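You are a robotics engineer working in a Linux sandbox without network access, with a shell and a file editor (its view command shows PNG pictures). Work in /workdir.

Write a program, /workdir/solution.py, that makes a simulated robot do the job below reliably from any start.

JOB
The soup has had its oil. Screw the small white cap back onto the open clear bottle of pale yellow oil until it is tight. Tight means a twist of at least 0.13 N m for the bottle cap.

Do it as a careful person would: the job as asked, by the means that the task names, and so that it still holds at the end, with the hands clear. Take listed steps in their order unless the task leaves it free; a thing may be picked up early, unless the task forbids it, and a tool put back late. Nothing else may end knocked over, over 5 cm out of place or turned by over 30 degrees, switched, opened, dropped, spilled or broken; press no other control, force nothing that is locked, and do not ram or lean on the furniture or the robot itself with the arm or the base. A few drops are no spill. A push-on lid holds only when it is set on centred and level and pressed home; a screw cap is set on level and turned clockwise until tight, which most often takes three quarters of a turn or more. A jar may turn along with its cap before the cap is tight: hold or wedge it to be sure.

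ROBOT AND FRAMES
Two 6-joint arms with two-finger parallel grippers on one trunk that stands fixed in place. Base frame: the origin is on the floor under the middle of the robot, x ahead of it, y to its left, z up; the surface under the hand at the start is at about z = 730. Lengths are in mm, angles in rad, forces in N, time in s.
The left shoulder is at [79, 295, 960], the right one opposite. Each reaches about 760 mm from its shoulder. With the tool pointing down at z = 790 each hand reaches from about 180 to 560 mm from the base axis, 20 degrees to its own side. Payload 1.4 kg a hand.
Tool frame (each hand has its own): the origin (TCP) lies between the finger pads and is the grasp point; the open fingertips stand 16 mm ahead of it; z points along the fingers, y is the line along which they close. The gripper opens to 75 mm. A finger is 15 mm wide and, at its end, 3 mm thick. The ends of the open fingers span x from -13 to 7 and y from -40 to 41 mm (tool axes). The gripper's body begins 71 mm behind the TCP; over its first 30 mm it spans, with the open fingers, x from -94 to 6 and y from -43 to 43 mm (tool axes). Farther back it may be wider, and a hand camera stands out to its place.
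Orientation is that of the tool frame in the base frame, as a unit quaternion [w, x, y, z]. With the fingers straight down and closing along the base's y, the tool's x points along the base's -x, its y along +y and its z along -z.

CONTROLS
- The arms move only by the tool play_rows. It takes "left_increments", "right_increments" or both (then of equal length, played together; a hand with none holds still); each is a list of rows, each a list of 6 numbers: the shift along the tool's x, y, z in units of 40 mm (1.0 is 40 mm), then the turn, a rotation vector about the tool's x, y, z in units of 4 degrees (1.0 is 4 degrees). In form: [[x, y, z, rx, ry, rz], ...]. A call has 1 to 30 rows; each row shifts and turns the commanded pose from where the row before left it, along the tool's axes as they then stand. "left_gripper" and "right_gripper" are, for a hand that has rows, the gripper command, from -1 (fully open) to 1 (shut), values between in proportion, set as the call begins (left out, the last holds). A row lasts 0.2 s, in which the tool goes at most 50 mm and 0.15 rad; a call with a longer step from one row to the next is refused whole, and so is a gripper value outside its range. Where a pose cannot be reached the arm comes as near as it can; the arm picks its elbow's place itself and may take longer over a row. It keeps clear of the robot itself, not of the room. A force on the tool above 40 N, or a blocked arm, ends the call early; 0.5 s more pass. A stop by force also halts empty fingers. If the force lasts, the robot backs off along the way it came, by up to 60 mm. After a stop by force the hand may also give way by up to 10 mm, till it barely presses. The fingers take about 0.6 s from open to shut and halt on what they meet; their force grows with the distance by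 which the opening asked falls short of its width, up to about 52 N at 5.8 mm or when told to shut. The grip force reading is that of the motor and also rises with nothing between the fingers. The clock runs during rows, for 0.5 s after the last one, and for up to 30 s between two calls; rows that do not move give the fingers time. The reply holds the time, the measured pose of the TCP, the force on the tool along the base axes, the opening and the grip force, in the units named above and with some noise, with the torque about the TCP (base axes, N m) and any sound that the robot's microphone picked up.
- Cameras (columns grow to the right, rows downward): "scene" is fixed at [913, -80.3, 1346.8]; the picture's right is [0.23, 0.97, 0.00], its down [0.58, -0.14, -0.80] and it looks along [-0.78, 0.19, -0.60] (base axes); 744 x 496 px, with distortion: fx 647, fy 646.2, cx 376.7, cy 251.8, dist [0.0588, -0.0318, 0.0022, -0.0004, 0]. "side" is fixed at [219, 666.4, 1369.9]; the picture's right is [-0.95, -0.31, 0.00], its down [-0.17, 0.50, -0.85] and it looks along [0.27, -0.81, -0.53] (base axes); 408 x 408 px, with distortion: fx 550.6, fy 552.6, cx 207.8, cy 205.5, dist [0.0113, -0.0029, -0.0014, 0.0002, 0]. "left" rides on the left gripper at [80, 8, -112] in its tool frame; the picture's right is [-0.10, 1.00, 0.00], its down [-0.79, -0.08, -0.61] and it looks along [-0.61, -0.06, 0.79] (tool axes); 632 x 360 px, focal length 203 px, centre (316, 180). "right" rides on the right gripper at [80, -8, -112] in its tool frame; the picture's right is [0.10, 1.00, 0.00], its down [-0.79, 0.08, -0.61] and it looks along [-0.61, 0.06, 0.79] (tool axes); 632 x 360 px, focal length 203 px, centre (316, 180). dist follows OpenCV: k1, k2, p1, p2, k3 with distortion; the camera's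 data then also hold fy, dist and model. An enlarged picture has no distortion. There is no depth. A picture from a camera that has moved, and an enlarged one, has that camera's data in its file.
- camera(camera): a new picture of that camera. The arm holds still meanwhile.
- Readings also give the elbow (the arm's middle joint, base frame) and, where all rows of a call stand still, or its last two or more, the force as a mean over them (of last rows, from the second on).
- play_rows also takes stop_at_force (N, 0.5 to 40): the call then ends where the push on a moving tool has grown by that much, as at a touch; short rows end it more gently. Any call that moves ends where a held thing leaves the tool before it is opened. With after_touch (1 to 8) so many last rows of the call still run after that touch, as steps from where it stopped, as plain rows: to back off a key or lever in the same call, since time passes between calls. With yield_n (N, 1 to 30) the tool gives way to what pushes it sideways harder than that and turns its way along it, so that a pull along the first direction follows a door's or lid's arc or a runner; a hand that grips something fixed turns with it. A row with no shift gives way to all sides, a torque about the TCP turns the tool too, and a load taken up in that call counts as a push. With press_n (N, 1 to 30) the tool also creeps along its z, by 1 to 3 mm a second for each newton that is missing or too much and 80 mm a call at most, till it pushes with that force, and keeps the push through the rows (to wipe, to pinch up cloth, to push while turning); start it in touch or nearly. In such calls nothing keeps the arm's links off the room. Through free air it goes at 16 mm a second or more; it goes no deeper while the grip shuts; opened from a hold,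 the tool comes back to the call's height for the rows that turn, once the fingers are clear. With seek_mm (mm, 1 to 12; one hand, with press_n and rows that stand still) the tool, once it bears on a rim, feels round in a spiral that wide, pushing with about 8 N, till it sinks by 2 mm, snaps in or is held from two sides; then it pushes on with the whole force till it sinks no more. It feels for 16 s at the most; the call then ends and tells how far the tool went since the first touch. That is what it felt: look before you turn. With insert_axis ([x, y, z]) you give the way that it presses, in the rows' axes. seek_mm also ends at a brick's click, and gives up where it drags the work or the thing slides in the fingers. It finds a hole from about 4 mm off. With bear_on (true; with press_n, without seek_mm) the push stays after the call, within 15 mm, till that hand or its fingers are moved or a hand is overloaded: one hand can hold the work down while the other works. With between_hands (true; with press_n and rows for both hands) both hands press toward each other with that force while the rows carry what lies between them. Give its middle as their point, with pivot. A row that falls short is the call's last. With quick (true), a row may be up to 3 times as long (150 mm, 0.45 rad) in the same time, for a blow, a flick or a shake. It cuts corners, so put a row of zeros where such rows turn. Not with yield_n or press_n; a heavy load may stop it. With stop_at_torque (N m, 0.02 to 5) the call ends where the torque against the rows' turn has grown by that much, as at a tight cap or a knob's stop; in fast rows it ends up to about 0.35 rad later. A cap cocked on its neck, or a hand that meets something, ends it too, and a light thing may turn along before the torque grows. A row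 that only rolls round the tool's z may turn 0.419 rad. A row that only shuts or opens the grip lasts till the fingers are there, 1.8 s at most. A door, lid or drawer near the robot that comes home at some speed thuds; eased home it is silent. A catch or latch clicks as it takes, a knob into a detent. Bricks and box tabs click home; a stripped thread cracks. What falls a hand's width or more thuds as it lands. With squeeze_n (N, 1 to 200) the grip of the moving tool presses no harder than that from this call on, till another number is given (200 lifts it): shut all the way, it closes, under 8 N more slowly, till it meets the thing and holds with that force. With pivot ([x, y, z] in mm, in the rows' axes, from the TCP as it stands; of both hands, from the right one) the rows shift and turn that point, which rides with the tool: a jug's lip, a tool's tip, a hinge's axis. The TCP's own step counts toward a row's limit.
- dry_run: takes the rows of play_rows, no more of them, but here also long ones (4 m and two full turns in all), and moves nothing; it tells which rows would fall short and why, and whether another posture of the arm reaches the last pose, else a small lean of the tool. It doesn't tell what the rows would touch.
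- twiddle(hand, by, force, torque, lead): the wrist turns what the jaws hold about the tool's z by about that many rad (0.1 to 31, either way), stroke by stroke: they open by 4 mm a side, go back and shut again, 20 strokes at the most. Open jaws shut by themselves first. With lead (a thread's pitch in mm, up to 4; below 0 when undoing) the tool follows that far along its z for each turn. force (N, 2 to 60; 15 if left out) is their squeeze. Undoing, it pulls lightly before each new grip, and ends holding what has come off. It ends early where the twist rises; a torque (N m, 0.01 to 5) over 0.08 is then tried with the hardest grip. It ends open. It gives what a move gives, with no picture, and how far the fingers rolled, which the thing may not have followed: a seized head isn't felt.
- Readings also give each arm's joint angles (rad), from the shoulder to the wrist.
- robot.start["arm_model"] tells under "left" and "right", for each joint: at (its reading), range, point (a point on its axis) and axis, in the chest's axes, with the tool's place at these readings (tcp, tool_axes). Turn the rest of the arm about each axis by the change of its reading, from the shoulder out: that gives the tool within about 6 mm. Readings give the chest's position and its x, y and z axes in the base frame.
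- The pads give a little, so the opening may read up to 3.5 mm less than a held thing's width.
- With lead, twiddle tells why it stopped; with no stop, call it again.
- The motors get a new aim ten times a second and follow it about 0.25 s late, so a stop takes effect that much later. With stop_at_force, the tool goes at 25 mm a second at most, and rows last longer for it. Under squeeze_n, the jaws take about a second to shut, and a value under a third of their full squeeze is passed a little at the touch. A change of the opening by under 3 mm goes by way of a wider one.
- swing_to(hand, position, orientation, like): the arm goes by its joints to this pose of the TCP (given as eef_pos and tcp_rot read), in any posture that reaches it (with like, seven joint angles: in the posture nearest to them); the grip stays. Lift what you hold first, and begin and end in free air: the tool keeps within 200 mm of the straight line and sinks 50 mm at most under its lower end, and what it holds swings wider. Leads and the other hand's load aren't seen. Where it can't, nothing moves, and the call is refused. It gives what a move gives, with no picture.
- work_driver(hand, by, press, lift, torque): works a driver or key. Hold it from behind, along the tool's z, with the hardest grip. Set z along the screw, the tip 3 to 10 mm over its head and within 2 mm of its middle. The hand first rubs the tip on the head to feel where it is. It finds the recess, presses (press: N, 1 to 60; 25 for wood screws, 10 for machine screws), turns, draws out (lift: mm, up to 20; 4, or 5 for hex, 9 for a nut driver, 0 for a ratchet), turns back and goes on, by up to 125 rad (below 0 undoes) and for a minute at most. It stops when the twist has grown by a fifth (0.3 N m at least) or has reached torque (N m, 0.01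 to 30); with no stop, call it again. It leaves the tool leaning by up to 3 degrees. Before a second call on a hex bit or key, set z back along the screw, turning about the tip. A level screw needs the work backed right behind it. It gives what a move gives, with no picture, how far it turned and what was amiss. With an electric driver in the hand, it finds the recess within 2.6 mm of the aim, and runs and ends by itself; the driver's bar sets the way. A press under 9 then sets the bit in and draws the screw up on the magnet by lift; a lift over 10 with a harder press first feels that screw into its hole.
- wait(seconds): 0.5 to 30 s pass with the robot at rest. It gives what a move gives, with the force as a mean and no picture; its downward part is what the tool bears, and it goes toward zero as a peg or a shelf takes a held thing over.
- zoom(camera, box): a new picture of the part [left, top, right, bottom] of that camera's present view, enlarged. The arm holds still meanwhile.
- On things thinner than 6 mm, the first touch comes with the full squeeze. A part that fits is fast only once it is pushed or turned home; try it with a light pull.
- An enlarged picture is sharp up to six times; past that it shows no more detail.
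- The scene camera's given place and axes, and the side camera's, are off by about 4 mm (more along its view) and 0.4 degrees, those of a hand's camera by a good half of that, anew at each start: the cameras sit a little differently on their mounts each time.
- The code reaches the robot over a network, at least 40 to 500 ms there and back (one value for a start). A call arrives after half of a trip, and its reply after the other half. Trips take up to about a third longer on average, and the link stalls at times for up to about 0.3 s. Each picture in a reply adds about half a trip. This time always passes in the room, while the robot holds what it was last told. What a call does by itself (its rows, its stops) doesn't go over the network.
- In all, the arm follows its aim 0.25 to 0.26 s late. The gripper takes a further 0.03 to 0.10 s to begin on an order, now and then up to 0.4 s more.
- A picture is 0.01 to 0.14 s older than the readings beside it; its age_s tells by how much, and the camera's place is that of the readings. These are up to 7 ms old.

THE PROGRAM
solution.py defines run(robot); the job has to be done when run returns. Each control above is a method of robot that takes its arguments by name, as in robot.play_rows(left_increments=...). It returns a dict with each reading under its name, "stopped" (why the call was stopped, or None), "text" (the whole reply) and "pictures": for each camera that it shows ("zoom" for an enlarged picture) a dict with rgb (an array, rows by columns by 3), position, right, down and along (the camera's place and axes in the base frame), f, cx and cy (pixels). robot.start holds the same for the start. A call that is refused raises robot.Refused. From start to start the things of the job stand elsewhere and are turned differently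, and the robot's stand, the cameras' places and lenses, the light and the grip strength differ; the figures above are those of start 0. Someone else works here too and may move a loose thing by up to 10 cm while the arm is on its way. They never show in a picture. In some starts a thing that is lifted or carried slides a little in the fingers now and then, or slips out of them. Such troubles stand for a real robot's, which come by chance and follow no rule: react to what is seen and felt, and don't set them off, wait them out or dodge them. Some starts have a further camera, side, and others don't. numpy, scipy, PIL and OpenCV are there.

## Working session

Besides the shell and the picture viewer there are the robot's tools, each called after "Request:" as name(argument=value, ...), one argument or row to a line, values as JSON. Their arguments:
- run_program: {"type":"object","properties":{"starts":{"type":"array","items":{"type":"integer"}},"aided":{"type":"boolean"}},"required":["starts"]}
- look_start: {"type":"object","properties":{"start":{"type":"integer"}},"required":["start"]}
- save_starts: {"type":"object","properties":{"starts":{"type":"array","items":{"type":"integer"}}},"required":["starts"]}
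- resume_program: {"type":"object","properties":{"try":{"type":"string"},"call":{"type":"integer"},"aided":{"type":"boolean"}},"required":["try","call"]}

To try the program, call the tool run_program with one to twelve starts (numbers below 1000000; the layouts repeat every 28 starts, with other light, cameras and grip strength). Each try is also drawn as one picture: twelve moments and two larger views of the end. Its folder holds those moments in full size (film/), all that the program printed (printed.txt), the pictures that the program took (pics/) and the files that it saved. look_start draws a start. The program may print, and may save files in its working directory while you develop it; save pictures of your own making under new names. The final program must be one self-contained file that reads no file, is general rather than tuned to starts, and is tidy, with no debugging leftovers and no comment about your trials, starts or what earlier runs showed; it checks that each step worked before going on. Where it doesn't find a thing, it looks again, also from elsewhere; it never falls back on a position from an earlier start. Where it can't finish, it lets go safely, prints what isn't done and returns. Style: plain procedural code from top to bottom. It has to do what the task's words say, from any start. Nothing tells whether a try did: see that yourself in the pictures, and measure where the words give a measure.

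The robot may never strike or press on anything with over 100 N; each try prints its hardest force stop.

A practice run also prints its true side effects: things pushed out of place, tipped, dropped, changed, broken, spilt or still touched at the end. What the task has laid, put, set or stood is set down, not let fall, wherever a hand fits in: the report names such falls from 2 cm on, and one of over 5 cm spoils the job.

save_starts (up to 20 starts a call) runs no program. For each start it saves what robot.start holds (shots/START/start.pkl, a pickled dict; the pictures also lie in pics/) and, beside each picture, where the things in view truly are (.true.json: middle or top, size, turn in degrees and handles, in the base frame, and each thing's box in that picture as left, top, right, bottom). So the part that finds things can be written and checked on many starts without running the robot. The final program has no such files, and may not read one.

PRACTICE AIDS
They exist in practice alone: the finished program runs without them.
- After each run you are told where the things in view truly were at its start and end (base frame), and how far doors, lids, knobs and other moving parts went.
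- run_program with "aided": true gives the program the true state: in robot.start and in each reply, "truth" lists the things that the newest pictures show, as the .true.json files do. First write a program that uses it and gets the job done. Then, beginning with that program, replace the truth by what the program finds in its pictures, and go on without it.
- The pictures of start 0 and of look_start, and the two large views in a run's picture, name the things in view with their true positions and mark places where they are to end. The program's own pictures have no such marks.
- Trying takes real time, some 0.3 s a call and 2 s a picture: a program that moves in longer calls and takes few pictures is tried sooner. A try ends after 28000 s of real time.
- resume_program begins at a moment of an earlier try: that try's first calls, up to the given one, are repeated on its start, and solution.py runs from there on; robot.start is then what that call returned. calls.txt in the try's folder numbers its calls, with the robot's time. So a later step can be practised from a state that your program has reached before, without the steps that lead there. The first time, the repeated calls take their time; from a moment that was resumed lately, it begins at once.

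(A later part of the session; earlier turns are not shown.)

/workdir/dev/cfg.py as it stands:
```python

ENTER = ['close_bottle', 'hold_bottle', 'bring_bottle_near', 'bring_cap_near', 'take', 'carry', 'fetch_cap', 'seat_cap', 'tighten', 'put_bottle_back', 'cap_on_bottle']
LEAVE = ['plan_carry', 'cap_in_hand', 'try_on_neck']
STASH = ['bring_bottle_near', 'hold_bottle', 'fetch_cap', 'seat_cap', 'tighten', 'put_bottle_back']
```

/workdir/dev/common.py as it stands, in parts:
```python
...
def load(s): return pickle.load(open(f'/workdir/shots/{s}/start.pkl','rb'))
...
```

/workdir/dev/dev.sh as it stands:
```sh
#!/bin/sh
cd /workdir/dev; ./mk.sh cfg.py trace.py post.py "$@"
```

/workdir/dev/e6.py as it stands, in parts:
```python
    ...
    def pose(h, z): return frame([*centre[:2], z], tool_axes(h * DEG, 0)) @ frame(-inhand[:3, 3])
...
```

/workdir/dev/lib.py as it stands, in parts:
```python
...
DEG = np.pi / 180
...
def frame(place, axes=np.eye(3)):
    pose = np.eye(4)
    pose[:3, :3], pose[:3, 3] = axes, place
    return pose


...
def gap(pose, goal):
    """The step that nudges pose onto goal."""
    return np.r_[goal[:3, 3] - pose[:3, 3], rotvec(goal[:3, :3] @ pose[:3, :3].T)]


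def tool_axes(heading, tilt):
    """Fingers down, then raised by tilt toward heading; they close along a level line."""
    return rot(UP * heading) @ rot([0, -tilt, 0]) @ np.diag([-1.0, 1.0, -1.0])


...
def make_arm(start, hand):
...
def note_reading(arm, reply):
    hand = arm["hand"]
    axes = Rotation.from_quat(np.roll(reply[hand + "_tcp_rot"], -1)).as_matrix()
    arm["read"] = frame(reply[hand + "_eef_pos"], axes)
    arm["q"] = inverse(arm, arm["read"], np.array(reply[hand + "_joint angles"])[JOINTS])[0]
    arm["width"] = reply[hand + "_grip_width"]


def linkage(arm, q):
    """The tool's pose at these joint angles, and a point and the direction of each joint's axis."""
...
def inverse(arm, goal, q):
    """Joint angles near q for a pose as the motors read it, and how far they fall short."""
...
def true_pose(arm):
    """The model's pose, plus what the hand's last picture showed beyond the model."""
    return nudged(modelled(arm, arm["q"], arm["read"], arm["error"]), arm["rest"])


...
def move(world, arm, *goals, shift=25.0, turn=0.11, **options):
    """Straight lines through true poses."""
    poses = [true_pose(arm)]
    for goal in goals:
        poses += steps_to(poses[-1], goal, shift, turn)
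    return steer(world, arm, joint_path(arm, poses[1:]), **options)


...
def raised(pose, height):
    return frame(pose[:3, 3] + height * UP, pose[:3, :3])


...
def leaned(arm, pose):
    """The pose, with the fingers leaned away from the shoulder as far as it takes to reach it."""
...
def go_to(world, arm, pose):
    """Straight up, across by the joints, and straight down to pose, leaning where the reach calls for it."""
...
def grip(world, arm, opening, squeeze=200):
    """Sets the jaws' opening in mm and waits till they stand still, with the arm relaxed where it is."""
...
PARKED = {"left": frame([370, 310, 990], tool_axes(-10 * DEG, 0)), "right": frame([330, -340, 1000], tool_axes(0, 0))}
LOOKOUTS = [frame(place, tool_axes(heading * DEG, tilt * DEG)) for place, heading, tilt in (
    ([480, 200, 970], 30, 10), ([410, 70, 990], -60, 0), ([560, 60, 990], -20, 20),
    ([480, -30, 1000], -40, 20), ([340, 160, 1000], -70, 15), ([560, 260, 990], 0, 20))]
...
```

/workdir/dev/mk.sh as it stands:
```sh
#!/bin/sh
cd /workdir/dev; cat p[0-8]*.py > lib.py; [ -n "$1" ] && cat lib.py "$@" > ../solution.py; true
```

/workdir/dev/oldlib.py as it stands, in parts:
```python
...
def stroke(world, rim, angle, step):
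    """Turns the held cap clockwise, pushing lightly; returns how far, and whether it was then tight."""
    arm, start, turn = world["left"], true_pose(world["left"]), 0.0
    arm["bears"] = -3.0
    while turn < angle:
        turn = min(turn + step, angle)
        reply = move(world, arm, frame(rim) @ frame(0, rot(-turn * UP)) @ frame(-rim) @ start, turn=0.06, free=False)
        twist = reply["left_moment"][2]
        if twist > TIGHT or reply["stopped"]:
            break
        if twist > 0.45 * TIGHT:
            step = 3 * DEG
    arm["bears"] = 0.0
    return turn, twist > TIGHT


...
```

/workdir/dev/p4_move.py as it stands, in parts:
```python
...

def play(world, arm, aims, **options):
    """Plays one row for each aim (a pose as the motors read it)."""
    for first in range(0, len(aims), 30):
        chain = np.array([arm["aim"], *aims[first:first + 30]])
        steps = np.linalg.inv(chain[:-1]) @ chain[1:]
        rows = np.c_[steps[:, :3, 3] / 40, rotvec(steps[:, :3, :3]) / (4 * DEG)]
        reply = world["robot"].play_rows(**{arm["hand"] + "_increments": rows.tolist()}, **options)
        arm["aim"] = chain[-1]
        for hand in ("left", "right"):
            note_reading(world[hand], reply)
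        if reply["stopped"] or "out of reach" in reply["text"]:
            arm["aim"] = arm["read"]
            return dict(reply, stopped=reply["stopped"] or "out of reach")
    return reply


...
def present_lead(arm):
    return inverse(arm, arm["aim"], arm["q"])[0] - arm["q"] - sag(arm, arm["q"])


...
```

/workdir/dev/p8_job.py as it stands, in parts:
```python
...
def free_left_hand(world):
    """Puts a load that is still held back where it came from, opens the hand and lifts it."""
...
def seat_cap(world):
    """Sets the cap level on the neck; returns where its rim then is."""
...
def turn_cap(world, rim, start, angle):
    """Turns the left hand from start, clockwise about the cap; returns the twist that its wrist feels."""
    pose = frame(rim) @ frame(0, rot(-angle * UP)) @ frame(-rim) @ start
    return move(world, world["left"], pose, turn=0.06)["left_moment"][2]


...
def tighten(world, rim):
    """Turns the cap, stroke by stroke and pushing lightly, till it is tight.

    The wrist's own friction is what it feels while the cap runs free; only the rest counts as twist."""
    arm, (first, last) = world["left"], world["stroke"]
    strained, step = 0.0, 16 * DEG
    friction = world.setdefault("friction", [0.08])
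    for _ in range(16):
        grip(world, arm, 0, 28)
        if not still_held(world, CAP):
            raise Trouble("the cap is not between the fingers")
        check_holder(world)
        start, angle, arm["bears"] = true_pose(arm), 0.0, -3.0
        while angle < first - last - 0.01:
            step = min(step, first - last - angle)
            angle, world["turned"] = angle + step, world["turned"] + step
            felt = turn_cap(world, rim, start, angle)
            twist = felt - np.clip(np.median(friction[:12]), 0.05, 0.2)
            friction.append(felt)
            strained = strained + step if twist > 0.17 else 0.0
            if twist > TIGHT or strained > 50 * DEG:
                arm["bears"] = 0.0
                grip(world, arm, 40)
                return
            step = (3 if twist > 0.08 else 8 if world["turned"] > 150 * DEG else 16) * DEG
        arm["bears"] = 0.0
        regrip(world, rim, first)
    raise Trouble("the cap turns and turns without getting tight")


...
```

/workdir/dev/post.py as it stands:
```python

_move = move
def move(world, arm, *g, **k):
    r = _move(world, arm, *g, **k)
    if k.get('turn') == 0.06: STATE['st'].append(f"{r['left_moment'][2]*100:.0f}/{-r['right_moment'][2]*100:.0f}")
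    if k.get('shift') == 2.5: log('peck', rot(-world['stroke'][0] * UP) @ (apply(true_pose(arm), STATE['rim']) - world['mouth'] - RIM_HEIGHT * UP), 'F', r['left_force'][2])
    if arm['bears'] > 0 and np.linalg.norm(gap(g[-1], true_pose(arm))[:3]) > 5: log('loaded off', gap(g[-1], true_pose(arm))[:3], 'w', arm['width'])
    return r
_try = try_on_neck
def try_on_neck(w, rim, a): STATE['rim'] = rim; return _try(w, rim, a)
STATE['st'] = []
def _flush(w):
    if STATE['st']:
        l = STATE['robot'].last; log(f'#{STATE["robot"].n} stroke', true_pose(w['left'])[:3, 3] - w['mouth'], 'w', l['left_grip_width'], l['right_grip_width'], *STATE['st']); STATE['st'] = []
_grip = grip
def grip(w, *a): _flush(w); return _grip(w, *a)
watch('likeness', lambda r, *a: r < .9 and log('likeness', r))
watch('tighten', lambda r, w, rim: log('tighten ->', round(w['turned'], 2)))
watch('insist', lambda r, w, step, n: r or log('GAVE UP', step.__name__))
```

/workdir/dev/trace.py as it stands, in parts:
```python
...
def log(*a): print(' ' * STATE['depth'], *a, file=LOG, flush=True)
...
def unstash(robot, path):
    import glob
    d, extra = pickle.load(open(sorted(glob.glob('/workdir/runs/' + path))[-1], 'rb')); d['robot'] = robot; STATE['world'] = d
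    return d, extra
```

```bash
cd /workdir/runs; sed 's/  */ /g' 037_start329506/log.txt | cut -c1-170
```

```text
 #0 t=0 put_bottle_back 
 21 aim-read [-3.3 0.9 9.3] true [370. 309.7 983.1] q [ 0. 0.3 1.4 1.4 1.6 -0.2] lead [-17.2 -35.6 3.5 4.3 -27.3 -3.4] F [-1.4, -1.0, -2.4] 39.6
 6 aim-read [ 1.1 -2.6 9.2] true [392.4 100.9 937.2] q [0.6 0.7 1.1 1.4 1.6 0. ] lead [ -3.8 -15.3 -16.9 5.9 -14.5 15.1] F [-6.1, 3.4, -0.3] 39.6
 #8 cap [394.6 100.5 878. ] -> [ 0.1 3.2 -0.8] share 0.85
 plan_carry _ bottle [394.6 103.6 877.2] [501.1 9.9 877.2] -> (<h-30 t24> 38 20)
 #8 t=325 take bottle [394.6 103.6 877.2] <h-30 t24>
 4 aim-read [ 1. -0.4 6.9] true [392.3 100.3 928.8] q [0.6 0.7 1.1 1.4 1.6 0. ] lead [ -4.3 -12.4 -10.8 6.3 -7.5 5.2] F [-1.4, 1.2, 1.5] 55.5
 1 aim-read [ 2.1 -1.1 18.3] true [389.9 102.1 931.8] q [0.6 0.7 1.1 1.4 1.6 0. ] lead [ -3.4 -43.8 -11.4 2.3 -4.9 7.1] F [-0.1, 0.2, -1.8] 55.5
 7 aim-read [ 1.2 -0.8 12.6] true [392.9 105.2 937.7] q [0.5 0.2 1.7 0.8 1.6 0. ] lead [ -5.6 -34.3 0.2 -5.1 -9. 16.8] F [3.6, -2.6, 2.9] 55.5
 1 aim-read [ 1.1 -0.5 5.2] true [393.2 104.8 913.9] q [0.6 0.2 1.8 0.7 1.6 0. ] lead [ -7.1 -15.1 1.3 -4.7 -11.6 15.5] F [0.0, -1.5, 2.8] 55.5
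 5 aim-read [ 2.6 -2.1 4.7] true [390.1 107.3 864.6] q [0.6 0.3 1.9 0.5 1.6 0. ] lead [ -4.1 -10.7 -2.1 -6.9 -8.5 14.1] F [-0.8, -0.1, 1.6] 55.5
 2 aim-read [ 2.2 -2.1 8.6] true [392.4 106.2 862.6] q [0.5 0.3 1.9 0.5 1.6 0. ] lead [ -3.7 -27. 5.9 -10.9 -8.4 15.4] F [1.1, -1.3, 0.9] 55.5
 3 aim-read [ 5.4 -3.7 15.7] true [393.6 103.6 863.3] q [0.6 0.3 1.9 0.5 1.6 0. ] lead [ -3.4 -37. -6.1 -6.1 -6.3 14.7] F [-0.2, -0.2, -1.0] 55.5
 1 aim-read [ 3.3 -2.3 15.5] true [395. 104.1 867. ] q [0.5 0.3 1.9 0.5 1.6 0. ] lead [ -1. -36. -9.6 8.6 1.4 18.6] F [1.6, -2.3, -1.3] 55.5
 settle left [-0.4 -0.5 1.3]
 4 aim-read [ 1.8 -1.8 7.7] true [393.1 105.9 859.2] q [0.5 0.3 1.9 0.5 1.6 0. ] lead [ -0.8 -18.6 -3.9 2.3 -1.6 14.8] F [-1.0, -0.4, 0.4] 32.1
 1 aim-read [ 1.9 -1.8 7.8] true [393. 105.9 859.1] q [0.6 0.3 1.9 0.5 1.6 0. ] lead [ -1. -18.5 -4.5 2.8 -1.6 14.6] F [-1.6, 0.3, 1.5] 25.0
 1 aim-read [ 2. -1.5 7.7] true [392.9 105.6 859.2] q [0.6 0.3 1.9 0.5 1.6 0. ] lead [ -2.8 -19.1 -3.2 1.4 -3.8 15.2] F [0.2, 0.3, 0.8] 25.0
 grip left 10 -> 25.0
 4 aim-read [0. 0.2 0.5] true [392.9 105.3 858.7] q [0.6 0.3 1.9 0.5 1.6 0. ] lead [-0.7 -1.1 -0.8 2. 1.4 7.4] F [-1.3, -0.5, 5.5] 24.8
 1 aim-read [0. 0.2 0.5] true [392.9 105.3 858.7] q [0.6 0.3 1.9 0.5 1.6 0. ] lead [-0.7 -1.1 -0.8 2. 1.4 7.4] F [-1.1, 0.9, 5.5] 24.8
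 grip left 45 -> 24.8
 4 aim-read [ 2.2 -1.5 7.9] true [390.7 106.8 850.7] q [0.6 0.3 1.9 0.5 1.6 0. ] lead [ -3. -19.3 -4.1 2.8 -5.7 7.3] F [0.8, 0.2, 1.2] 55.3
 4 aim-read [ 4.6 -3.8 16.8] true [391.2 106.7 855.2] q [0.6 0.3 1.9 0.5 1.6 0. ] lead [ -4.2 -38.5 -11.7 6.5 -9.6 19.1] F [2.3, -1.1, -1.6] 55.3
 2 aim-read [ 5. -4.8 17.2] true [392.4 105.9 861. ] q [0.5 0.3 1.9 0.5 1.6 0. ] lead [ -2.6 -36.2 -15.4 6.5 -8.9 22.9] F [0.0, -0.1, -2.7] 55.3
 2 aim-read [ 5.7 -4.2 16.9] true [393.4 104.1 867.2] q [0.6 0.3 1.9 0.5 1.6 0. ] lead [ -3.9 -32.6 -18.3 6.8 -7.5 19.6] F [1.3, -1.1, -1.5] 55.3
 settle left [ 1.2 -0.5 1. ]
 4 aim-read [ 0.9 -2.4 8.5] true [392.5 106.5 858.7] q [0.5 0.3 1.9 0.5 1.6 0. ] lead [ 1.1 -21.9 -3.1 4.4 -3.1 15. ] F [1.9, -0.9, -0.1] 34.5
 1 aim-read [ 1.4 -1.5 8.5] true [392. 105.6 858.7] q [0.6 0.3 1.9 0.5 1.6 0. ] lead [ -1.9 -22.1 -2.7 4.1 -3.8 14.1] F [-0.1, 0.5, 1.6] 25.1
 1 aim-read [ 1.1 -2. 8.5] true [392.3 106.1 858.7] q [0.6 0.3 1.9 0.5 1.6 0. ] lead [ -0.2 -22. -2.8 4.2 -3.2 15.6] F [0.6, 0.6, 0.7] 25.1
 grip left 10 -> 25.1
 4 aim-read [-0.3 -0.2 0.3] true [392.6 106.3 858.3] q [0.6 0.3 1.9 0.5 1.6 0. ] lead [ 0.1 -2.7 2.7 -2.2 -0.1 6.5] F [-2.0, 1.1, 3.5] 24.5
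 1 aim-read [-0.3 -0.2 0.4] true [392.6 106.3 858.2] q [0.6 0.3 1.9 0.5 1.6 0. ] lead [ 0.1 -2.8 2.5 -1.9 -0.1 6.5] F [-3.0, 1.3, 3.7] 24.5
 grip left 45 -> 24.5
 4 aim-read [ 2.3 -2. 8.5] true [390.2 108.2 849.7] q [0.6 0.3 1.9 0.5 1.6 0. ] lead [ -1.7 -20.9 -4.2 2.2 -4.7 7.9] F [-1.4, 0.8, 0.7] 56.5
 4 aim-read [ 5.2 -4.5 16.9] true [390.1 107.7 853.7] q [0.6 0.3 1.9 0.5 1.6 0. ] lead [ -2.6 -39.4 -9.4 0.2 -7.9 17.4] F [0.9, 0.1, -1.8] 56.5
 2 aim-read [ 5.7 -5.8 17.5] true [392.1 105.8 858.8] q [0.5 0.3 1.9 0.5 1.6 0. ] lead [ 0.4 -39.6 -9.7 -4.8 -4.3 24.9] F [0.7, -0.2, -1.6] 56.5
 2 aim-read [ 4.8 -4.3 16.3] true [394.3 103.5 864.3] q [0.6 0.3 1.9 0.5 1.6 0. ] lead [ 0.6 -36.7 -9.6 -0.6 0.2 22.5] F [-2.0, 1.2, -1.2] 56.5
 1 aim-read [ 2.6 -3.1 15.7] true [395.6 104.2 867. ] q [0.5 0.3 1.9 0.5 1.6 0. ] lead [ -0.1 -38.9 -6. 5.5 -3.6 17.7] F [-0.5, -0.5, -1.3] 56.5
 settle left [-1. -0.6 1.3]
 4 aim-read [ 1.6 -1.7 6.5] true [393.9 105.9 860.4] q [0.6 0.3 1.9 0.5 1.6 0. ] lead [ -2.5 -13.8 -6.5 5.1 -5.7 14.1] F [0.3, 0.0, 1.5] 38.6
 1 aim-read [ 1.7 -1.6 6.6] true [393.8 105.8 860.3] q [0.6 0.3 1.9 0.5 1.6 0. ] lead [ -2.9 -13.8 -6.8 5.5 -5.9 13.7] F [1.2, -0.1, 2.3] 25.8
 1 aim-read [ 1.8 -1.5 6.6] true [393.7 105.7 860.3] q [0.6 0.3 1.9 0.5 1.6 0. ] lead [ -3.2 -13.7 -7. 5.5 -6. 13.4] F [0.9, -0.8, 1.4] 25.1
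 1 aim-read [ 1.8 -1.5 6.6] true [393.7 105.7 860.3] q [0.5 0.3 1.9 0.5 1.6 0. ] lead [ -2.1 -14.6 -5.4 3.5 -3.1 14. ] F [0.7, -0.5, 1.4] 25.1
 grip left 10 -> 25.1
 4 aim-read [ 0. -0.1 0.3] true [393.7 105.8 860. ] q [0.6 0.3 1.9 0.5 1.6 0. ] lead [-0.9 -0.6 -0.4 0.7 -0.6 7.6] F [-1.7, 0.4, 4.3] 24.5
 1 aim-read [ 0. -0.1 0.3] true [393.7 105.8 860. ] q [0.6 0.3 1.9 0.5 1.6 0. ] lead [-0.9 -0.6 -0.4 0.7 -0.6 7.6] F [-1.9, 0.3, 4.4] 24.5
 grip left 45 -> 24.5
 take -> [394.6 103.6 877.2]
 #42 t=376 carry [500.2 12. 860. ]<h-32 t23> 38
 5 aim-read [ 7.4 -4.5 22.9] true [390.5 107.7 885.5] q [0.6 0.3 1.8 0.6 1.6 0. ] lead [ -0.9 -48.6 -17.3 -2.3 0.5 9.8] F [0.1, 0.2, -3.5] 24.5
 loaded off [ -3.2 2. -12.5] w 24.5
 2 aim-read [ 7.4 -5.1 22.6] true [391.9 107.2 889.7] q [0.6 0.3 1.8 0.6 1.6 0. ] lead [ -0.6 -46.2 -18.7 -3.7 -1. 12.9] F [1.8, -1.0, -3.0] 24.5
 2 aim-read [ 7.8 -4.9 22.5] true [392.5 106.2 893.9] q [0.6 0.3 1.8 0.6 1.6 0. ] lead [ -1.8 -48.5 -13.5 -11.9 -0.6 15.8] F [5.0, -3.3, -2.4] 24.5
 2 aim-read [ 6.2 -4. 19.4] true [391.4 107.6 894.5] q [0.6 0.3 1.9 0.6 1.6 0. ] lead [ -2.2 -44.4 -9.2 -10.3 -2.4 14.7] F [5.1, -2.5, -1.7] 24.5
 1 aim-read [ 6.9 -5.4 21.4] true [392.1 107.6 895.4] q [0.5 0.3 1.9 0.6 1.6 0. ] lead [ 0.6 -43.4 -17.3 -6. -1.3 11.8] F [5.6, -4.2, -2.0] 24.5
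 11 aim-read [ 6. -4.4 18.9] true [495.8 13.8 879.6] q [0.6 0.9 1. 1. 1.7 0.1] lead [ 0.1 -19.6 -31. 4.9 2.7 14.9] F [-8.2, 5.5, -3.9] 24.5
 loaded off [ -4.4 1.8 -18.3] w 24.5
 4 aim-read [ 4.4 -2.2 7.6] true [499.5 13. 864.7] q [0.6 0.8 1.1 0.8 1.7 0.1] lead [ -4.2 -15.3 3.3 -18.8 -5.7 14.3] F [4.7, -3.2, 5.4] 24.5
 3 aim-read [ -0.5 0.8 -14.8] true [499.4 13.1 864. ] q [0.6 0.8 1.1 0.8 1.6 0.1] lead [ -4. 27.6 5.1 -13.2 -6.1 15.4] F [4.7, -4.0, 9.0] 24.5
 4 aim-read [ -1.2 2.3 -18.4] true [500.1 11.7 863.6] q [0.6 0.8 1.1 0.8 1.6 0.1] lead [ -4.7 29. 16. -20.6 -3.9 14.5] F [-1.3, 0.3, 9.7] 24.5
 5 aim-read [ -4.9 5.6 -22.2] true [504.1 8.9 863.6] q [0.6 0.8 1.1 0.8 1.6 0.1] lead [-4.7 33.4 18.7 -5.2 0.3 14.8] F [1.3, -1.2, 11.7] 24.5
 4 aim-read [ 2.9 -0.8 9.2] true [501.1 9.7 854.4] q [0.6 0.8 1.1 0.8 1.6 0. ] lead [ -2.2 -11.7 -11.7 6. 0.1 4.4] F [-1.0, 1.6, 1.0] 56.3
 end 53 392.0 real 326
```

```bash
cd /workdir/dev; cat > e16.py <<'EOF'


def job(robot):
    start = robot.start
    w = {"robot": robot, "left": make_arm(start, "left"), "right": make_arm(start, "right")}; STATE['world'] = w
    D = []
    global play
    _play = play
    def play(ww, a, aims, **k):
        r = _play(ww, a, aims, **k)
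        h = a['hand']; pose, points, axes = linkage(a, a['q'])
        D.append(dict(hand=h, q=a['q'], lead=inverse(a, a['aim'], a['q'])[0] - a['q'], J=np.c_[np.cross(axes, pose[:3, 3] - points), axes], W=np.r_[r[h + '_force'], 1e3 * np.array(r[h + '_moment'])]))
        return r
    go_to(w, w['right'], PARKED['right'])
    for p in LOOKOUTS + [frame([400, 100, 950], tool_axes(-30 * DEG, 24 * DEG)), frame([400, 100, 950], tool_axes(60 * DEG, 0)), PARKED['left']]:
        go_to(w, w['left'], p)
        for dz in (10, -10): move(w, w['left'], leaned(w['left'], raised(p, dz)), shift=5)
        grip(w, w['left'], 75)
    for p in (frame([390, -130, 990], tool_axes(80 * DEG, 0)), frame([400, 0, 1020], tool_axes(50 * DEG, 45 * DEG)), frame([420, 60, 1000], tool_axes(50 * DEG, 78 * DEG))):
        go_to(w, w['right'], p)
        for dz in (10, -10): move(w, w['right'], leaned(w['right'], raised(p, dz)), shift=5)
        grip(w, w['right'], 75)
    pickle.dump(D, open('D.pkl', 'wb'))
EOF
./dev.sh e16.py
```

```text
(no output)
```

Request:
run_program(
  starts=[329506,681135,209,27165,122],
)

```text
start 329506: the program ran to its end; ended at 88 s after 50 calls; force stops 0; side effects: none; picture: runs/038_start329506/film.png
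truly, at the start (base frame, mm): almond oil bottle middle [501.0, 11.0, 805.0], turned 143.0 degrees; marrow piece middle [461.0, -141.0, 825.0], turned 90.0 degrees; bottle cap middle [452.0, -256.0, 867.0], turned 87.0 degrees; green pepper piece middle [477.0, -172.0, 825.0], turned 90.0 degrees; tomato piece middle [484.0, -145.0, 821.0], turned 90.0 degrees; green pepper piece middle [489.0, -102.0, 824.0], turned 90.0 degrees; marrow piece middle [500.0, -123.0, 823.0], turned 90.0 degrees; marrow piece middle [498.0, -181.0, 824.0], turned 90.0 degrees; onion piece middle [504.0, -86.0, 825.0], turned 90.0 degrees; cabbage piece middle [505.0, -74.0, 825.0], turned 90.0 degrees; cabbage piece middle [518.0, -100.0, 825.0], turned 90.0 degrees; green pepper piece middle [520.0, -114.0, 825.0], turned 90.0 degrees; olive oil bottle middle [452.0, -256.0, 804.0], turned 87.0 degrees; marrow piece middle [516.0, -201.0, 825.0], turned 90.0 degrees; tomato piece middle [528.0, -143.0, 820.0], turned 90.0 degrees; onion piece middle [526.0, -178.0, 823.0], turned 90.0 degrees
truly, at the end (base frame, mm): almond oil bottle middle [501.0, 11.0, 805.0], turned 143.0 degrees; onion piece middle [521.0, -55.0, 823.0], turned 90.0 degrees; cabbage piece middle [505.0, -74.0, 825.0], turned 90.0 degrees; onion piece middle [504.0, -86.0, 825.0], turned 90.0 degrees; marrow piece middle [558.0, -42.0, 825.0], turned 90.0 degrees; green pepper piece middle [489.0, -102.0, 824.0], turned 90.0 degrees; onion piece middle [528.0, -80.0, 823.0], turned 90.0 degrees; cabbage piece middle [518.0, -100.0, 825.0], turned 90.0 degrees; pumpkin piece middle [556.0, -62.0, 822.0], turned 90.0 degrees; salt shaker middle [410.0, 420.0, 774.0], turned 100.0 degrees; green pepper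 piece middle [520.0, -114.0, 825.0], turned 90.0 degrees; marrow piece middle [500.0, -123.0, 823.0], turned 90.0 degrees; tomato piece middle [551.0, -90.0, 822.0], turned 90.0 degrees; marrow piece middle [461.0, -141.0, 825.0], turned 90.0 degrees; marrow piece middle [536.0, -110.0, 825.0], turned 90.0 degrees; cabbage piece middle [556.0, -107.0, 826.0], turned 90.0 degrees

start 681135: the program ran to its end; ended at 91 s after 50 calls; force stops 0; side effects: none; picture: runs/038_start681135/film.png
truly, at the start (base frame, mm): almond oil bottle middle [530.0, -76.0, 805.0], turned 15.0 degrees; green pepper piece middle [439.0, -202.0, 824.0], turned 90.0 degrees; tomato piece middle [434.0, -244.0, 821.0], turned 90.0 degrees; marrow piece middle [450.0, -223.0, 823.0], turned 90.0 degrees; cabbage piece middle [468.0, -200.0, 825.0], turned 90.0 degrees; onion piece middle [478.0, -180.0, 823.0], turned 90.0 degrees; marrow piece middle [486.0, -210.0, 825.0], turned 90.0 degrees; marrow piece middle [448.0, -281.0, 824.0], turned 90.0 degrees; bottle cap middle [403.0, -355.0, 867.0], turned 87.0 degrees; tomato piece middle [478.0, -242.0, 820.0], turned 90.0 degrees; tomato piece middle [501.0, -190.0, 822.0], turned 90.0 degrees; marrow piece middle [508.0, -142.0, 825.0], turned 90.0 degrees; pumpkin piece middle [506.0, -162.0, 822.0], turned 90.0 degrees; onion piece middle [476.0, -278.0, 823.0], turned 90.0 degrees; tomato piece middle [517.0, -247.0, 824.0], turned 90.0 degrees; glass serving bowl middle [493.0, -222.0, 786.0], turned 90.0 degrees
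truly, at the end (base frame, mm): almond oil bottle middle [530.0, -76.0, 805.0], turned 15.0 degrees; salt shaker middle [360.0, 320.0, 774.0], turned 100.0 degrees; pepper shaker middle [350.0, 400.0, 774.0], turned 70.0 degrees; bottle cap middle [540.0, 40.0, 738.0], turned 90.0 degrees; marrow piece middle [508.0, -142.0, 825.0], turned 90.0 degrees; soup bowl middle [515.0, 375.0, 758.0], turned 160.0 degrees; pumpkin piece middle [506.0, -162.0, 822.0], turned 90.0 degrees; onion piece middle [478.0, -180.0, 823.0], turned 90.0 degrees; marrow piece middle [549.0, -171.0, 824.0], turned 90.0 degrees; green pepper piece middle [439.0, -202.0, 824.0], turned 90.0 degrees; cabbage piece middle [468.0, -200.0, 825.0], turned 90.0 degrees; tomato piece middle [501.0, -190.0, 822.0], turned 90.0 degrees; marrow piece middle [486.0, -210.0, 825.0], turned 90.0 degrees; marrow piece middle [543.0, -190.0, 823.0], turned 90.0 degrees; marrow piece middle [450.0, -223.0, 823.0], turned 90.0 degrees; tomato piece middle [434.0, -244.0, 821.0], turned 90.0 degrees

start 209: the program ran to its end; ended at 87 s after 50 calls; force stops 0; side effects: none; picture: runs/038_start209/film.png
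truly, at the start (base frame, mm): almond oil bottle middle [451.0, 98.0, 802.0], turned -149.0 degrees; salt shaker middle [410.0, 370.0, 774.0], turned 100.0 degrees; marrow piece middle [461.0, -191.0, 825.0], turned 90.0 degrees; green pepper piece middle [489.0, -152.0, 824.0], turned 90.0 degrees; cabbage piece middle [505.0, -124.0, 825.0], turned 90.0 degrees; tomato piece middle [484.0, -194.0, 821.0], turned 90.0 degrees; onion piece middle [521.0, -105.0, 823.0], turned 90.0 degrees; marrow piece middle [500.0, -173.0, 823.0], turned 90.0 degrees; cabbage piece middle [518.0, -150.0, 825.0], turned 90.0 degrees; onion piece middle [528.0, -130.0, 823.0], turned 90.0 degrees; green pepper piece middle [520.0, -164.0, 825.0], turned 90.0 degrees; pepper shaker middle [400.0, 450.0, 774.0], turned 70.0 degrees; bottle cap middle [453.0, -305.0, 867.0], turned 87.0 degrees; marrow piece middle [498.0, -231.0, 824.0], turned 90.0 degrees; marrow piece middle [536.0, -160.0, 825.0], turned 90.0 degrees; marrow piece middle [558.0, -92.0, 825.0], turned 90.0 degrees
truly, at the end (base frame, mm): almond oil bottle middle [451.0, 98.0, 802.0], turned -149.0 degrees; salt shaker middle [410.0, 370.0, 774.0], turned 100.0 degrees; pepper shaker middle [400.0, 450.0, 774.0], turned 70.0 degrees; onion piece middle [521.0, -105.0, 823.0], turned 90.0 degrees; cabbage piece middle [505.0, -124.0, 825.0], turned 90.0 degrees; marrow piece middle [558.0, -92.0, 825.0], turned 90.0 degrees; onion piece middle [528.0, -130.0, 823.0], turned 90.0 degrees; green pepper piece middle [489.0, -152.0, 824.0], turned 90.0 degrees; pumpkin piece middle [556.0, -112.0, 822.0], turned 90.0 degrees; cabbage piece middle [518.0, -150.0, 825.0], turned 90.0 degrees; tomato piece middle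 [551.0, -140.0, 822.0], turned 90.0 degrees; green pepper piece middle [520.0, -164.0, 825.0], turned 90.0 degrees; marrow piece middle [500.0, -173.0, 823.0], turned 90.0 degrees; marrow piece middle [536.0, -160.0, 825.0], turned 90.0 degrees; marrow piece middle [461.0, -191.0, 825.0], turned 90.0 degrees; marrow piece middle [599.0, -121.0, 824.0], turned 90.0 degrees

start 27165: the program ran to its end; ended at 86 s after 50 calls; force stops 0; side effects: none; picture: runs/038_start27165/film.png
truly, at the start (base frame, mm): almond oil bottle middle [400.0, 44.0, 802.0], turned -14.0 degrees; marrow piece middle [411.0, -191.0, 825.0], turned 90.0 degrees; green pepper piece middle [439.0, -152.0, 824.0], turned 90.0 degrees; cabbage piece middle [455.0, -124.0, 825.0], turned 90.0 degrees; tomato piece middle [434.0, -195.0, 821.0], turned 90.0 degrees; marrow piece middle [450.0, -173.0, 823.0], turned 90.0 degrees; cabbage piece middle [468.0, -150.0, 825.0], turned 90.0 degrees; onion piece middle [471.0, -105.0, 823.0], turned 90.0 degrees; green pepper piece middle [470.0, -164.0, 825.0], turned 90.0 degrees; onion piece middle [478.0, -130.0, 823.0], turned 90.0 degrees; marrow piece middle [448.0, -231.0, 824.0], turned 90.0 degrees; bottle cap middle [402.0, -306.0, 867.0], turned 87.0 degrees; marrow piece middle [486.0, -160.0, 825.0], turned 90.0 degrees; tomato piece middle [478.0, -193.0, 820.0], turned 90.0 degrees; tomato piece middle [501.0, -140.0, 822.0], turned 90.0 degrees; pumpkin piece middle [506.0, -112.0, 822.0], turned 90.0 degrees
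truly, at the end (base frame, mm): almond oil bottle middle [400.0, 44.0, 802.0], turned -14.0 degrees; salt shaker middle [360.0, 370.0, 774.0], turned 100.0 degrees; onion piece middle [471.0, -105.0, 823.0], turned 90.0 degrees; marrow piece middle [508.0, -92.0, 825.0], turned 90.0 degrees; cabbage piece middle [455.0, -124.0, 825.0], turned 90.0 degrees; pepper shaker middle [350.0, 450.0, 774.0], turned 70.0 degrees; pumpkin piece middle [506.0, -112.0, 822.0], turned 90.0 degrees; onion piece middle [478.0, -130.0, 823.0], turned 90.0 degrees; green pepper piece middle [439.0, -152.0, 824.0], turned 90.0 degrees; cabbage piece middle [468.0, -150.0, 825.0], turned 90.0 degrees; tomato piece middle [501.0, -140.0, 822.0], turned 90.0 degrees; marrow piece middle [548.0, -121.0, 824.0], turned 90.0 degrees; bottle cap middle [540.0, 90.0, 738.0], turned 90.0 degrees; green pepper piece middle [470.0, -164.0, 825.0], turned 90.0 degrees; marrow piece middle [486.0, -160.0, 825.0], turned 90.0 degrees; green pepper piece middle [528.0, -144.0, 825.0], turned 90.0 degrees

start 122: the program ran to its end; ended at 90 s after 50 calls; force stops 0; side effects: none; picture: runs/038_start122/film.png
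truly, at the start (base frame, mm): almond oil bottle middle [350.0, -102.0, 802.0], turned 93.0 degrees; bottle cap middle [452.0, -306.0, 867.0], turned 87.0 degrees; marrow piece middle [461.0, -191.0, 825.0], turned 90.0 degrees; tomato piece middle [484.0, -195.0, 821.0], turned 90.0 degrees; marrow piece middle [498.0, -231.0, 824.0], turned 90.0 degrees; green pepper piece middle [489.0, -152.0, 824.0], turned 90.0 degrees; marrow piece middle [500.0, -173.0, 823.0], turned 90.0 degrees; olive oil bottle middle [452.0, -306.0, 804.0], turned 87.0 degrees; marrow piece middle [516.0, -251.0, 825.0], turned 90.0 degrees; green pepper piece middle [520.0, -164.0, 825.0], turned 90.0 degrees; cabbage piece middle [505.0, -124.0, 825.0], turned 90.0 degrees; cabbage piece middle [518.0, -150.0, 825.0], turned 90.0 degrees; onion piece middle [526.0, -228.0, 823.0], turned 90.0 degrees; tomato piece middle [528.0, -193.0, 820.0], turned 90.0 degrees; marrow piece middle [536.0, -160.0, 825.0], turned 90.0 degrees; onion piece middle [528.0, -130.0, 823.0], turned 90.0 degrees
truly, at the end (base frame, mm): almond oil bottle middle [350.0, -102.0, 802.0], turned 93.0 degrees; salt shaker middle [410.0, 370.0, 774.0], turned 100.0 degrees; onion piece middle [521.0, -105.0, 823.0], turned 90.0 degrees; cabbage piece middle [505.0, -124.0, 825.0], turned 90.0 degrees; marrow piece middle [558.0, -92.0, 825.0], turned 90.0 degrees; pepper shaker middle [400.0, 450.0, 774.0], turned 70.0 degrees; onion piece middle [528.0, -130.0, 823.0], turned 90.0 degrees; pumpkin piece middle [556.0, -112.0, 822.0], turned 90.0 degrees; green pepper piece middle [489.0, -152.0, 824.0], turned 90.0 degrees; cabbage piece middle [518.0, -150.0, 825.0], turned 90.0 degrees; tomato piece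 middle [551.0, -140.0, 822.0], turned 90.0 degrees; green pepper piece middle [520.0, -164.0, 825.0], turned 90.0 degrees; marrow piece middle [500.0, -173.0, 823.0], turned 90.0 degrees; marrow piece middle [536.0, -160.0, 825.0], turned 90.0 degrees; bottle cap middle [590.0, 90.0, 738.0], turned 90.0 degrees; marrow piece middle [598.0, -121.0, 824.0], turned 90.0 degrees
```

```bash
cd /workdir/dev; cat > t18.py <<'EOF'
from common import *
np.set_printoptions(precision=2, suppress=True, linewidth=200)
K = np.array([80,80,80,10,10,10])*1e3
for d in sorted(glob.glob('/workdir/runs/038_*')):
    D = pickle.load(open(d+'/D.pkl','rb'))
    for h in ('left','right'):
        E = [x for x in D if x['hand']==h]
        lead = np.array([x['lead'] for x in E]); tau = np.array([x['J']@x['W'] for x in E]); lev = np.array([x['J'][:,2] for x in E])
        bias = K*lead + tau
        b = (bias*lev)[:,1:3].sum(1)/(lev**2)[:,1:3].sum(1)
        print(d[-12:], h, len(E), 'b med %.2f sd %.2f' % (np.median(b), b.std()), 'tau bias', bias.mean(0)/1e3, 'sd', bias.std(0)/1e3, 'per-joint N', np.median(bias[:,1:3]/lev[:,1:3],0), 'slope', np.array([np.polyfit(lead[:,j], -tau[:,j],1)[0]/1e3 for j in range(6)]).round())
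EOF
python3 t18.py
```

```text
038_start122 left 37 b med 0.95 sd 3.38 tau bias [ 0.02 -0.27 -0.36 -0.24  0.01 -0.  ] sd [0.25 1.3  1.63 1.29 0.1  0.12] per-joint N [0.71 0.93] slope [ 45. -11.  41. -13.   9.   6.]
038_start122 right 13 b med -0.14 sd 2.72 tau bias [-0.09 -0.13 -0.13 -0.06  0.02 -0.02] sd [0.19 1.1  0.96 0.8  0.09 0.07] per-joint N [-0.19  0.07] slope [ 46.  10.  61. -43.  -3.  10.]
038_start209 left 37 b med -0.43 sd 3.59 tau bias [ 0.02  0.25  0.1   0.16 -0.    0.01] sd [0.25 1.47 1.4  1.39 0.11 0.11] per-joint N [-0.56  0.25] slope [ 33. -33.  94. -59.   2.  12.]
038_start209 right 13 b med -0.39 sd 2.92 tau bias [-0.19  0.12 -0.08 -0.11  0.03  0.01] sd [0.34 0.95 1.05 0.94 0.13 0.1 ] per-joint N [-0.26 -0.05] slope [ 63.  19. 138. -30.   6.  11.]
8_start27165 left 37 b med 0.05 sd 3.03 tau bias [-0.02  0.18 -0.35  0.03 -0.03 -0.  ] sd [0.33 1.16 1.57 1.16 0.12 0.1 ] per-joint N [-0.24  1.79] slope [ 13.   6.  24. -23.  -6.   5.]
8_start27165 right 13 b med 0.75 sd 2.51 tau bias [-0.02 -0.2  -0.06 -0.16  0.06  0.01] sd [0.29 0.82 0.98 0.79 0.1  0.09] per-joint N [0.46 1.  ] slope [ 30.  32.  79. -18.  -3.  12.]
_start329506 left 37 b med -0.06 sd 3.49 tau bias [ 0.04  0.23 -0.27  0.01 -0.    0.02] sd [0.28 1.4  1.37 1.32 0.11 0.11] per-joint N [-0.5  -0.03] slope [ 28. -28.  70. -57.  -1.   7.]
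_start329506 right 13 b med 0.25 sd 2.84 tau bias [-0.05 -0.25 -0.36 -0.28 -0.   -0.02] sd [0.23 0.94 0.88 0.86 0.09 0.09] per-joint N [0.32 0.29] slope [ 37.  17. 124. -52.  -3.  11.]
_start681135 left 37 b med 0.26 sd 3.36 tau bias [-0.13 -0.21  0.17  0.01 -0.03 -0.  ] sd [0.3  1.35 1.57 1.27 0.11 0.09] per-joint N [0.57 0.05] slope [ 30. -20.  43. -36.  -2.  12.]
_start681135 right 13 b med 0.35 sd 2.39 tau bias [ 0.06 -0.06 -0.38 -0.2  -0.02 -0.01] sd [0.37 0.95 0.89 0.77 0.12 0.05] per-joint N [-0.22  0.63] slope [ -5.  31. 113. -53.  14.  14.]
```

```bash
cd /workdir/dev; cat > t18.py <<'EOF'
from common import *
np.set_printoptions(precision=1, suppress=True, linewidth=200)
K = np.array([80,80,80,10,10,10])*1e3
for d in sorted(glob.glob('/workdir/runs/038_*')):
    D = pickle.load(open(d+'/D.pkl','rb'))
    for h in ('left','right'):
        E = [x for x in D if x['hand']==h][-36 if h=='left' else -12:]
        lead = np.array([x['lead'] for x in E]).reshape(-1,4,6)*1e3; lev = np.array([x['J'][:,2] for x in E]).reshape(-1,4,6)
        print(d[-8:], h)
        for j in (1,2): print('   j',j,'mid', (lead[:,1,j]+lead[:,2,j])/2, 'half', (lead[:,1,j]-lead[:,2,j])/2, 'relax', lead[:,3,j])
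        print('   mean lead', lead[:,1:3].mean((0,1)), 'lever', lev[:,1,1] if d.endswith('122') else '')
EOF
python3 t18.py
```

```text
start122 left
   j 1 mid [-10.8   5.  -13.2  -4.8 -10.3  -0.9   3.6 -12.3  -6.1] half [-10.    3.4  -9.4  -3.4 -11.    0.9   2.6   2.4   4. ] relax [-14.   -2.6 -10.7  -9.6  16.  -17.2 -12.2  -0.2   0. ]
   j 2 mid [ 7.   0.4 14.7 -8.9  8.7  5.2  2.1  5.3  2.8] half [12.1  2.3  9.8 -4.8 10.3  1.8  3.9 -3.8 -7.4] relax [-11.7  15.7 -13.4   1.7 -14.8  17.3  -9.   -1.   -1.2]
   mean lead [-0.  -5.5  4.1 -2.9  0.6  0.7] lever [-411.5 -399.6 -534.6 -512.5 -293.7 -482.9 -374.5 -372.2 -290. ]
start122 right
   j 1 mid [ 6.6 -1.6 -2.3] half [-12.7  -0.7 -10.3] relax [0.  0.2 0.9]
   j 2 mid [-7.   7.   0.9] half [ 0.5 -2.9 -8.1] relax [ 0.6 -0.2  0.7]
   mean lead [ 0.9  0.9  0.3 -1.2 -4.7  1.9] lever [-348.7 -434.4 -488.9]
start209 left
   j 1 mid [-11.2   9.5 -11.9  -1.6  -4.2   7.5   6.5  -5.3  -5.8] half [ -8.7   9.2 -10.2  -2.1  -4.4   6.8   5.1   3.    8.7] relax [-12.8  11.7  -6.   -4.8  11.7  -3.3 -12.8   0.7   1.4]
   j 2 mid [ 5.2 -6.1 10.4 -6.2  3.1 -4.1  1.   1.3  3. ] half [ 9.7 -7.2 13.2 -3.8  3.7 -5.6  4.5 -7.6 -6.4] relax [  3.9   9.3 -14.    0.3  -8.3   0.6 -10.6  -1.4  -3.5]
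   mean lead [ 0.8 -1.8  0.8 -2.   0.1  1.1] lever 
start209 right
   j 1 mid [0.5 7.8 1.3] half [-14.3   4.3 -12.1] relax [2.6 2.  0.9]
   j 2 mid [3.7 1.  0.2] half [  5.1 -12.5  -4.1] relax [-2.7 -3.3 -0.1]
   mean lead [-0.1  3.2  1.6 -5.5 -2.6  2. ] lever 
art27165 left
   j 1 mid [-8.2  6.7 -8.5 -4.3  3.2 11.   5.5 -9.3  9.7] half [-5.6 12.3 -5.9 -4.6  2.7  9.9  5.9  1.1  8. ] relax [-11.1   7.8 -12.6  -4.6  20.9 -14.   -7.3   0.8   0. ]
   j 2 mid [  5.4  -1.8   2.8  -1.9  -0.8 -16.4   0.4  -2.4 -12. ] half [  1.9 -11.9   5.3   2.4   0.1 -13.1   0.3  -8.3 -10.4] relax [ -7.    3.1   1.2  -0.1 -27.3   7.4 -21.4  -7.4  -0. ]
   mean lead [-0.9  0.6 -3.   0.4 -0.8 -0.4] lever 
art27165 right
   j 1 mid [-2.3  0.1  1.1] half [-12.1  -9.6 -11. ] relax [-3.3 -0.7  0.4]
   j 2 mid [ 3.6 -4.4 -3.2] half [  2.  -10.6  -5.7] relax [5.1 1.5 1.1]
   mean lead [ 1.3 -0.3 -1.3 -0.4  2.2  5. ] lever 
rt329506 left
   j 1 mid [-8.2  2.2 -4.6 -2.8 -4.5  5.9  5.2 -7.7 -4.3] half [-8.8  4.2 -5.1 -5.7 -4.7  7.1  4.7 -4.5 10.3] relax [-13.6  10.5   1.2  -1.7  15.6 -14.3 -12.2  -1.9   1.2]
   j 2 mid [ 0.5  1.2 -9.5 -7.2  4.2  0.6  5.1 -3.6  4.6] half [ 8.4  0.6  6.8  0.2  4.7 -1.5  4.9 -0.  -6.9] relax [ -2.1 -18.  -40.4   4.5 -16.8  10.9 -11.2   2.4  -2. ]
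   mean lead [ 0.6 -2.1 -0.5 -1.  -0.9  0.7] lever 
rt329506 right
   j 1 mid [-0.  -5.1  0.4] half [-13.   -6.1 -10.7] relax [ 0.9 -1.2 -0.3]
   j 2 mid [ 6.4 -5.8  0.3] half [ 1.7 -7.  -4.7] relax [-0.6  1.9 -0.1]
   mean lead [-2.1 -1.6  0.3 -0.6 -3.5 -1.1] lever 
rt681135 left
   j 1 mid [ -4.2   3.7 -10.9  -8.8  -4.1   8.4   3.6 -18.  -10.5] half [-2.9  7.5 -9.2 -7.5 -2.8  9.9  2.8 -1.3  2.8] relax [-17.1   8.5  -8.1 -18.8   4.7  -8.8 -11.6   0.9  -0.7]
   j 2 mid [-5.7  4.4 11.7  4.   2.  -3.6  2.8  7.5 -0.4] half [ -0.7  -3.3   2.8   2.8   0.8 -10.4   3.8  -5.4 -10.6] relax [  1.    1.7 -11.4   8.9   7.7   2.  -17.5  -5.2   0.1]
   mean lead [-2.3 -4.5  2.5 -1.5  0.1 -0.9] lever 
rt681135 right
   j 1 mid [ 0.5 13.8 -4.2] half [-12.2   2.5  -7.5] relax [1.3 2.  1.4]
   j 2 mid [ 5.9 -4.1 -2.3] half [  2.7 -11.2  -5.9] relax [ 0.1 -2.2 -0.7]
   mean lead [ 0.4  3.3 -0.2  0.7 -2.3 -1. ] lever 
```

```bash
cd /workdir/dev; python3 - <<'EOF'
def sub(f, a, b):
    s = open(f).read(); assert s.count(a) == 1, (f, a, s.count(a)); open(f, 'w').write(s.replace(a, b))
sub('p4_move.py', '''def play(world, arm, aims, **options):
''', '''def renew_aim(world, arm, reply):
    """Commands the pose at which the hand stands: after a call that fell short, its aim is unknown."""
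    hand, arm["aim"] = arm["hand"], arm["read"]
    note_reading(arm, world["robot"].swing_to(hand=hand, position=reply[hand + "_eef_pos"],
                                              orientation=reply[hand + "_tcp_rot"], like=reply[hand + "_joint angles"]))


def play(world, arm, aims, **options):
''')
sub('p4_move.py', '''            arm["aim"] = arm["read"]
            return dict''', '''            renew_aim(world, arm, reply)
            return dict''')
sub('p8_job.py', '''clockwise about the cap; returns the twist that its wrist feels."""''', '''clockwise about the cap."""''')
sub('p8_job.py', '''turn=0.06)["left_moment"][2]''', '''turn=0.06, free=False)''')
sub('p8_job.py', '''            felt = turn_cap(world, rim, start, angle)
''', '''            reply = turn_cap(world, rim, start, angle)
            if reply["stopped"]:
                break
            felt = reply["left_moment"][2]
''')
EOF
grep -n "t=.* tighten" ../runs/036_start329506/log.txt
cat > e16.py <<'EOF'


def job(robot):
    w, x = unstash(robot, '036_start329506/seat_cap.pkl')
    rim = seat_cap(w)
    first, last = w['stroke']; w['stroke'] = (first, last - 40 * DEG)
    global grip
    _g = grip
    def grip(ww, a, *k):
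        r = _g(ww, a, *k); log('relaxed', a['aim'][:3, 3] - a['read'][:3, 3], present_lead(a) * 1e3); return r
    tighten(w, rim)
    free_left_hand(w)
    a = w['left']; p = true_pose(a)
    for dz in (-20, 0, -20): move(w, a, raised(p, dz), shift=5); log(dz, gap(raised(p, dz), true_pose(a))[:3], present_lead(a) * 1e3)
EOF
grep -n "t=.* seat_cap" ../runs/036_start329506/log.txt; ./dev.sh e16.py; awk 'length>120{print FILENAME": "FNR": "length}' p[0-8]*.py
```

```text
39:  #99 t=205 tighten  [393.4 101.2 876.6]
48:  #116 t=228 tighten  [394.  101.8 877.8]
31:  #86 t=182 seat_cap 
```

Request:
resume_program(
  try="036_start329506",
  call=86,
)

```text
start 329506: the program ran to its end; ended at 281 s after 63 calls; force stops 0; side effects: almond oil is still touched; picture: runs/039_start329506/film.png
truly, at the start (base frame, mm): almond oil bottle middle [501.0, 11.0, 805.0], turned 143.0 degrees; marrow piece middle [461.0, -141.0, 825.0], turned 90.0 degrees; bottle cap middle [452.0, -256.0, 867.0], turned 87.0 degrees; green pepper piece middle [477.0, -172.0, 825.0], turned 90.0 degrees; tomato piece middle [484.0, -145.0, 821.0], turned 90.0 degrees; green pepper piece middle [489.0, -102.0, 824.0], turned 90.0 degrees; marrow piece middle [500.0, -123.0, 823.0], turned 90.0 degrees; marrow piece middle [498.0, -181.0, 824.0], turned 90.0 degrees; onion piece middle [504.0, -86.0, 825.0], turned 90.0 degrees; cabbage piece middle [505.0, -74.0, 825.0], turned 90.0 degrees; cabbage piece middle [518.0, -100.0, 825.0], turned 90.0 degrees; green pepper piece middle [520.0, -114.0, 825.0], turned 90.0 degrees; olive oil bottle middle [452.0, -256.0, 804.0], turned 87.0 degrees; marrow piece middle [516.0, -201.0, 825.0], turned 90.0 degrees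; tomato piece middle [528.0, -143.0, 820.0], turned 90.0 degrees; onion piece middle [526.0, -178.0, 823.0], turned 90.0 degrees
truly, at the end (base frame, mm): almond oil bottle middle [396.0, 103.0, 802.0], turned 144.0 degrees; bottle cap middle [397.0, 103.0, 870.0], turned -74.0 degrees; onion piece middle [521.0, -55.0, 823.0], turned 90.0 degrees; cabbage piece middle [505.0, -74.0, 825.0], turned 90.0 degrees; onion piece middle [504.0, -86.0, 825.0], turned 90.0 degrees; marrow piece middle [558.0, -42.0, 825.0], turned 90.0 degrees; green pepper piece middle [489.0, -102.0, 824.0], turned 90.0 degrees; onion piece middle [528.0, -80.0, 823.0], turned 90.0 degrees; pumpkin piece middle [556.0, -62.0, 822.0], turned 90.0 degrees; cabbage piece middle [518.0, -100.0, 825.0], turned 90.0 degrees; marrow piece middle [500.0, -123.0, 823.0], turned 90.0 degrees; tomato piece middle [551.0, -90.0, 822.0], turned 90.0 degrees; green pepper piece middle [520.0, -114.0, 825.0], turned 90.0 degrees; marrow piece middle [461.0, -141.0, 825.0], turned 90.0 degrees; marrow piece middle [536.0, -110.0, 825.0], turned 90.0 degrees; tomato piece middle [484.0, -145.0, 821.0], turned 90.0 degrees
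```

```bash
cd /workdir/runs; sed 's/  */ /g' 039_start329506/log.txt | cut -c1-200
```

```text
 #0 t=0 seat_cap 
 #5 cap [392.8 101.9 930.5] -> [ 0.8 -3.2 -0.7] share 0.60
 cap_in_hand left [0.4 0. 3.4] -> [ 3.3 -1.7 4.1]
 #6 mouth [394.2 102.1 875. ] -> [ 0.9 0.8 -0.7] share 0.71
 peck [-1.3 -0.2 0.1] F 7.2
 peck [ 0.7 0.1 -0.1] F 5.5
 peck [-2.3 0.2 -0.1] F 8.0
 peck [ 0.7 -0.8 0.1] F 7.3
 peck [-1.8 1.7 0. ] F 7.6
 peck [-0.5 -1.4 -0.4] F 6.2
 peck [ 1.9 1. -0.1] F 5.7
 peck [-3.6 0.2 -8.9] F 0.3
 peck [ -2.7 -0.3 -10.2] F 7.4
 try_on_neck [ 3.3 -1.7 4.1] 1.30 -> True
 seat_cap -> [394.7 100.2 879. ]
 #18 t=217 tighten [394.7 100.2 879. ]
 relaxed [ 0.6 0.9 -0.9] [-1.6 1.7 0.7 -1.6 2.7 1.3]
 #27 stroke [ 1.8 -1.9 9.7] w 24.7 35.4 7/-7 7/3 7/1 8/-1 9/4 10/3 8/7
 relaxed [ 0.3 -0.2 0.1] [-1.1 0.9 -2.1 0.7 -1.9 2.8]
 relaxed [ 1.3 -0.3 0.1] [ 0.8 -1. 0.7 -5.9 3.5 0.7]
 #42 stroke [-0.2 -1.1 6.8] w 24.7 35.4 10/-1 6/10 5/2 4/3 9/1 8/5 8/-2 5/1 10/1 7/-2 11/8
 relaxed [ 0.4 -0.5 -0.1] [ 0.8 -1.3 1.9 -4.3 1.2 2.6]
 relaxed [1. 0.1 0.7] [ 0.6 -2.3 0. -2.1 4.4 4.9]
 #58 stroke [-0.1 -2.1 5.9] w 24.5 35.4 5/3 6/2 8/-0 6/5 15/6 21/13 27/13 28/14 30/19 29/14 28/17 39/22
 relaxed [ 0.1 -1.2 0.3] [ 3.1 -1.1 -0. -2. 2.1 5. ]
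 tighten -> 4.82
 -20 [-0.3 -0. -1.5] [ 2.9 -7.3 -3.2 4.5 0.4 1.8]
 0 [ 0.6 -0.1 -1.8] [ 0.7 8.6 -7. 7.5 -2.7 0. ]
 -20 [ 0.5 -0.4 0.4] [ 2.3 -13.8 9.7 -3.8 1.9 8. ]
 end 63 281.2 real 432
```

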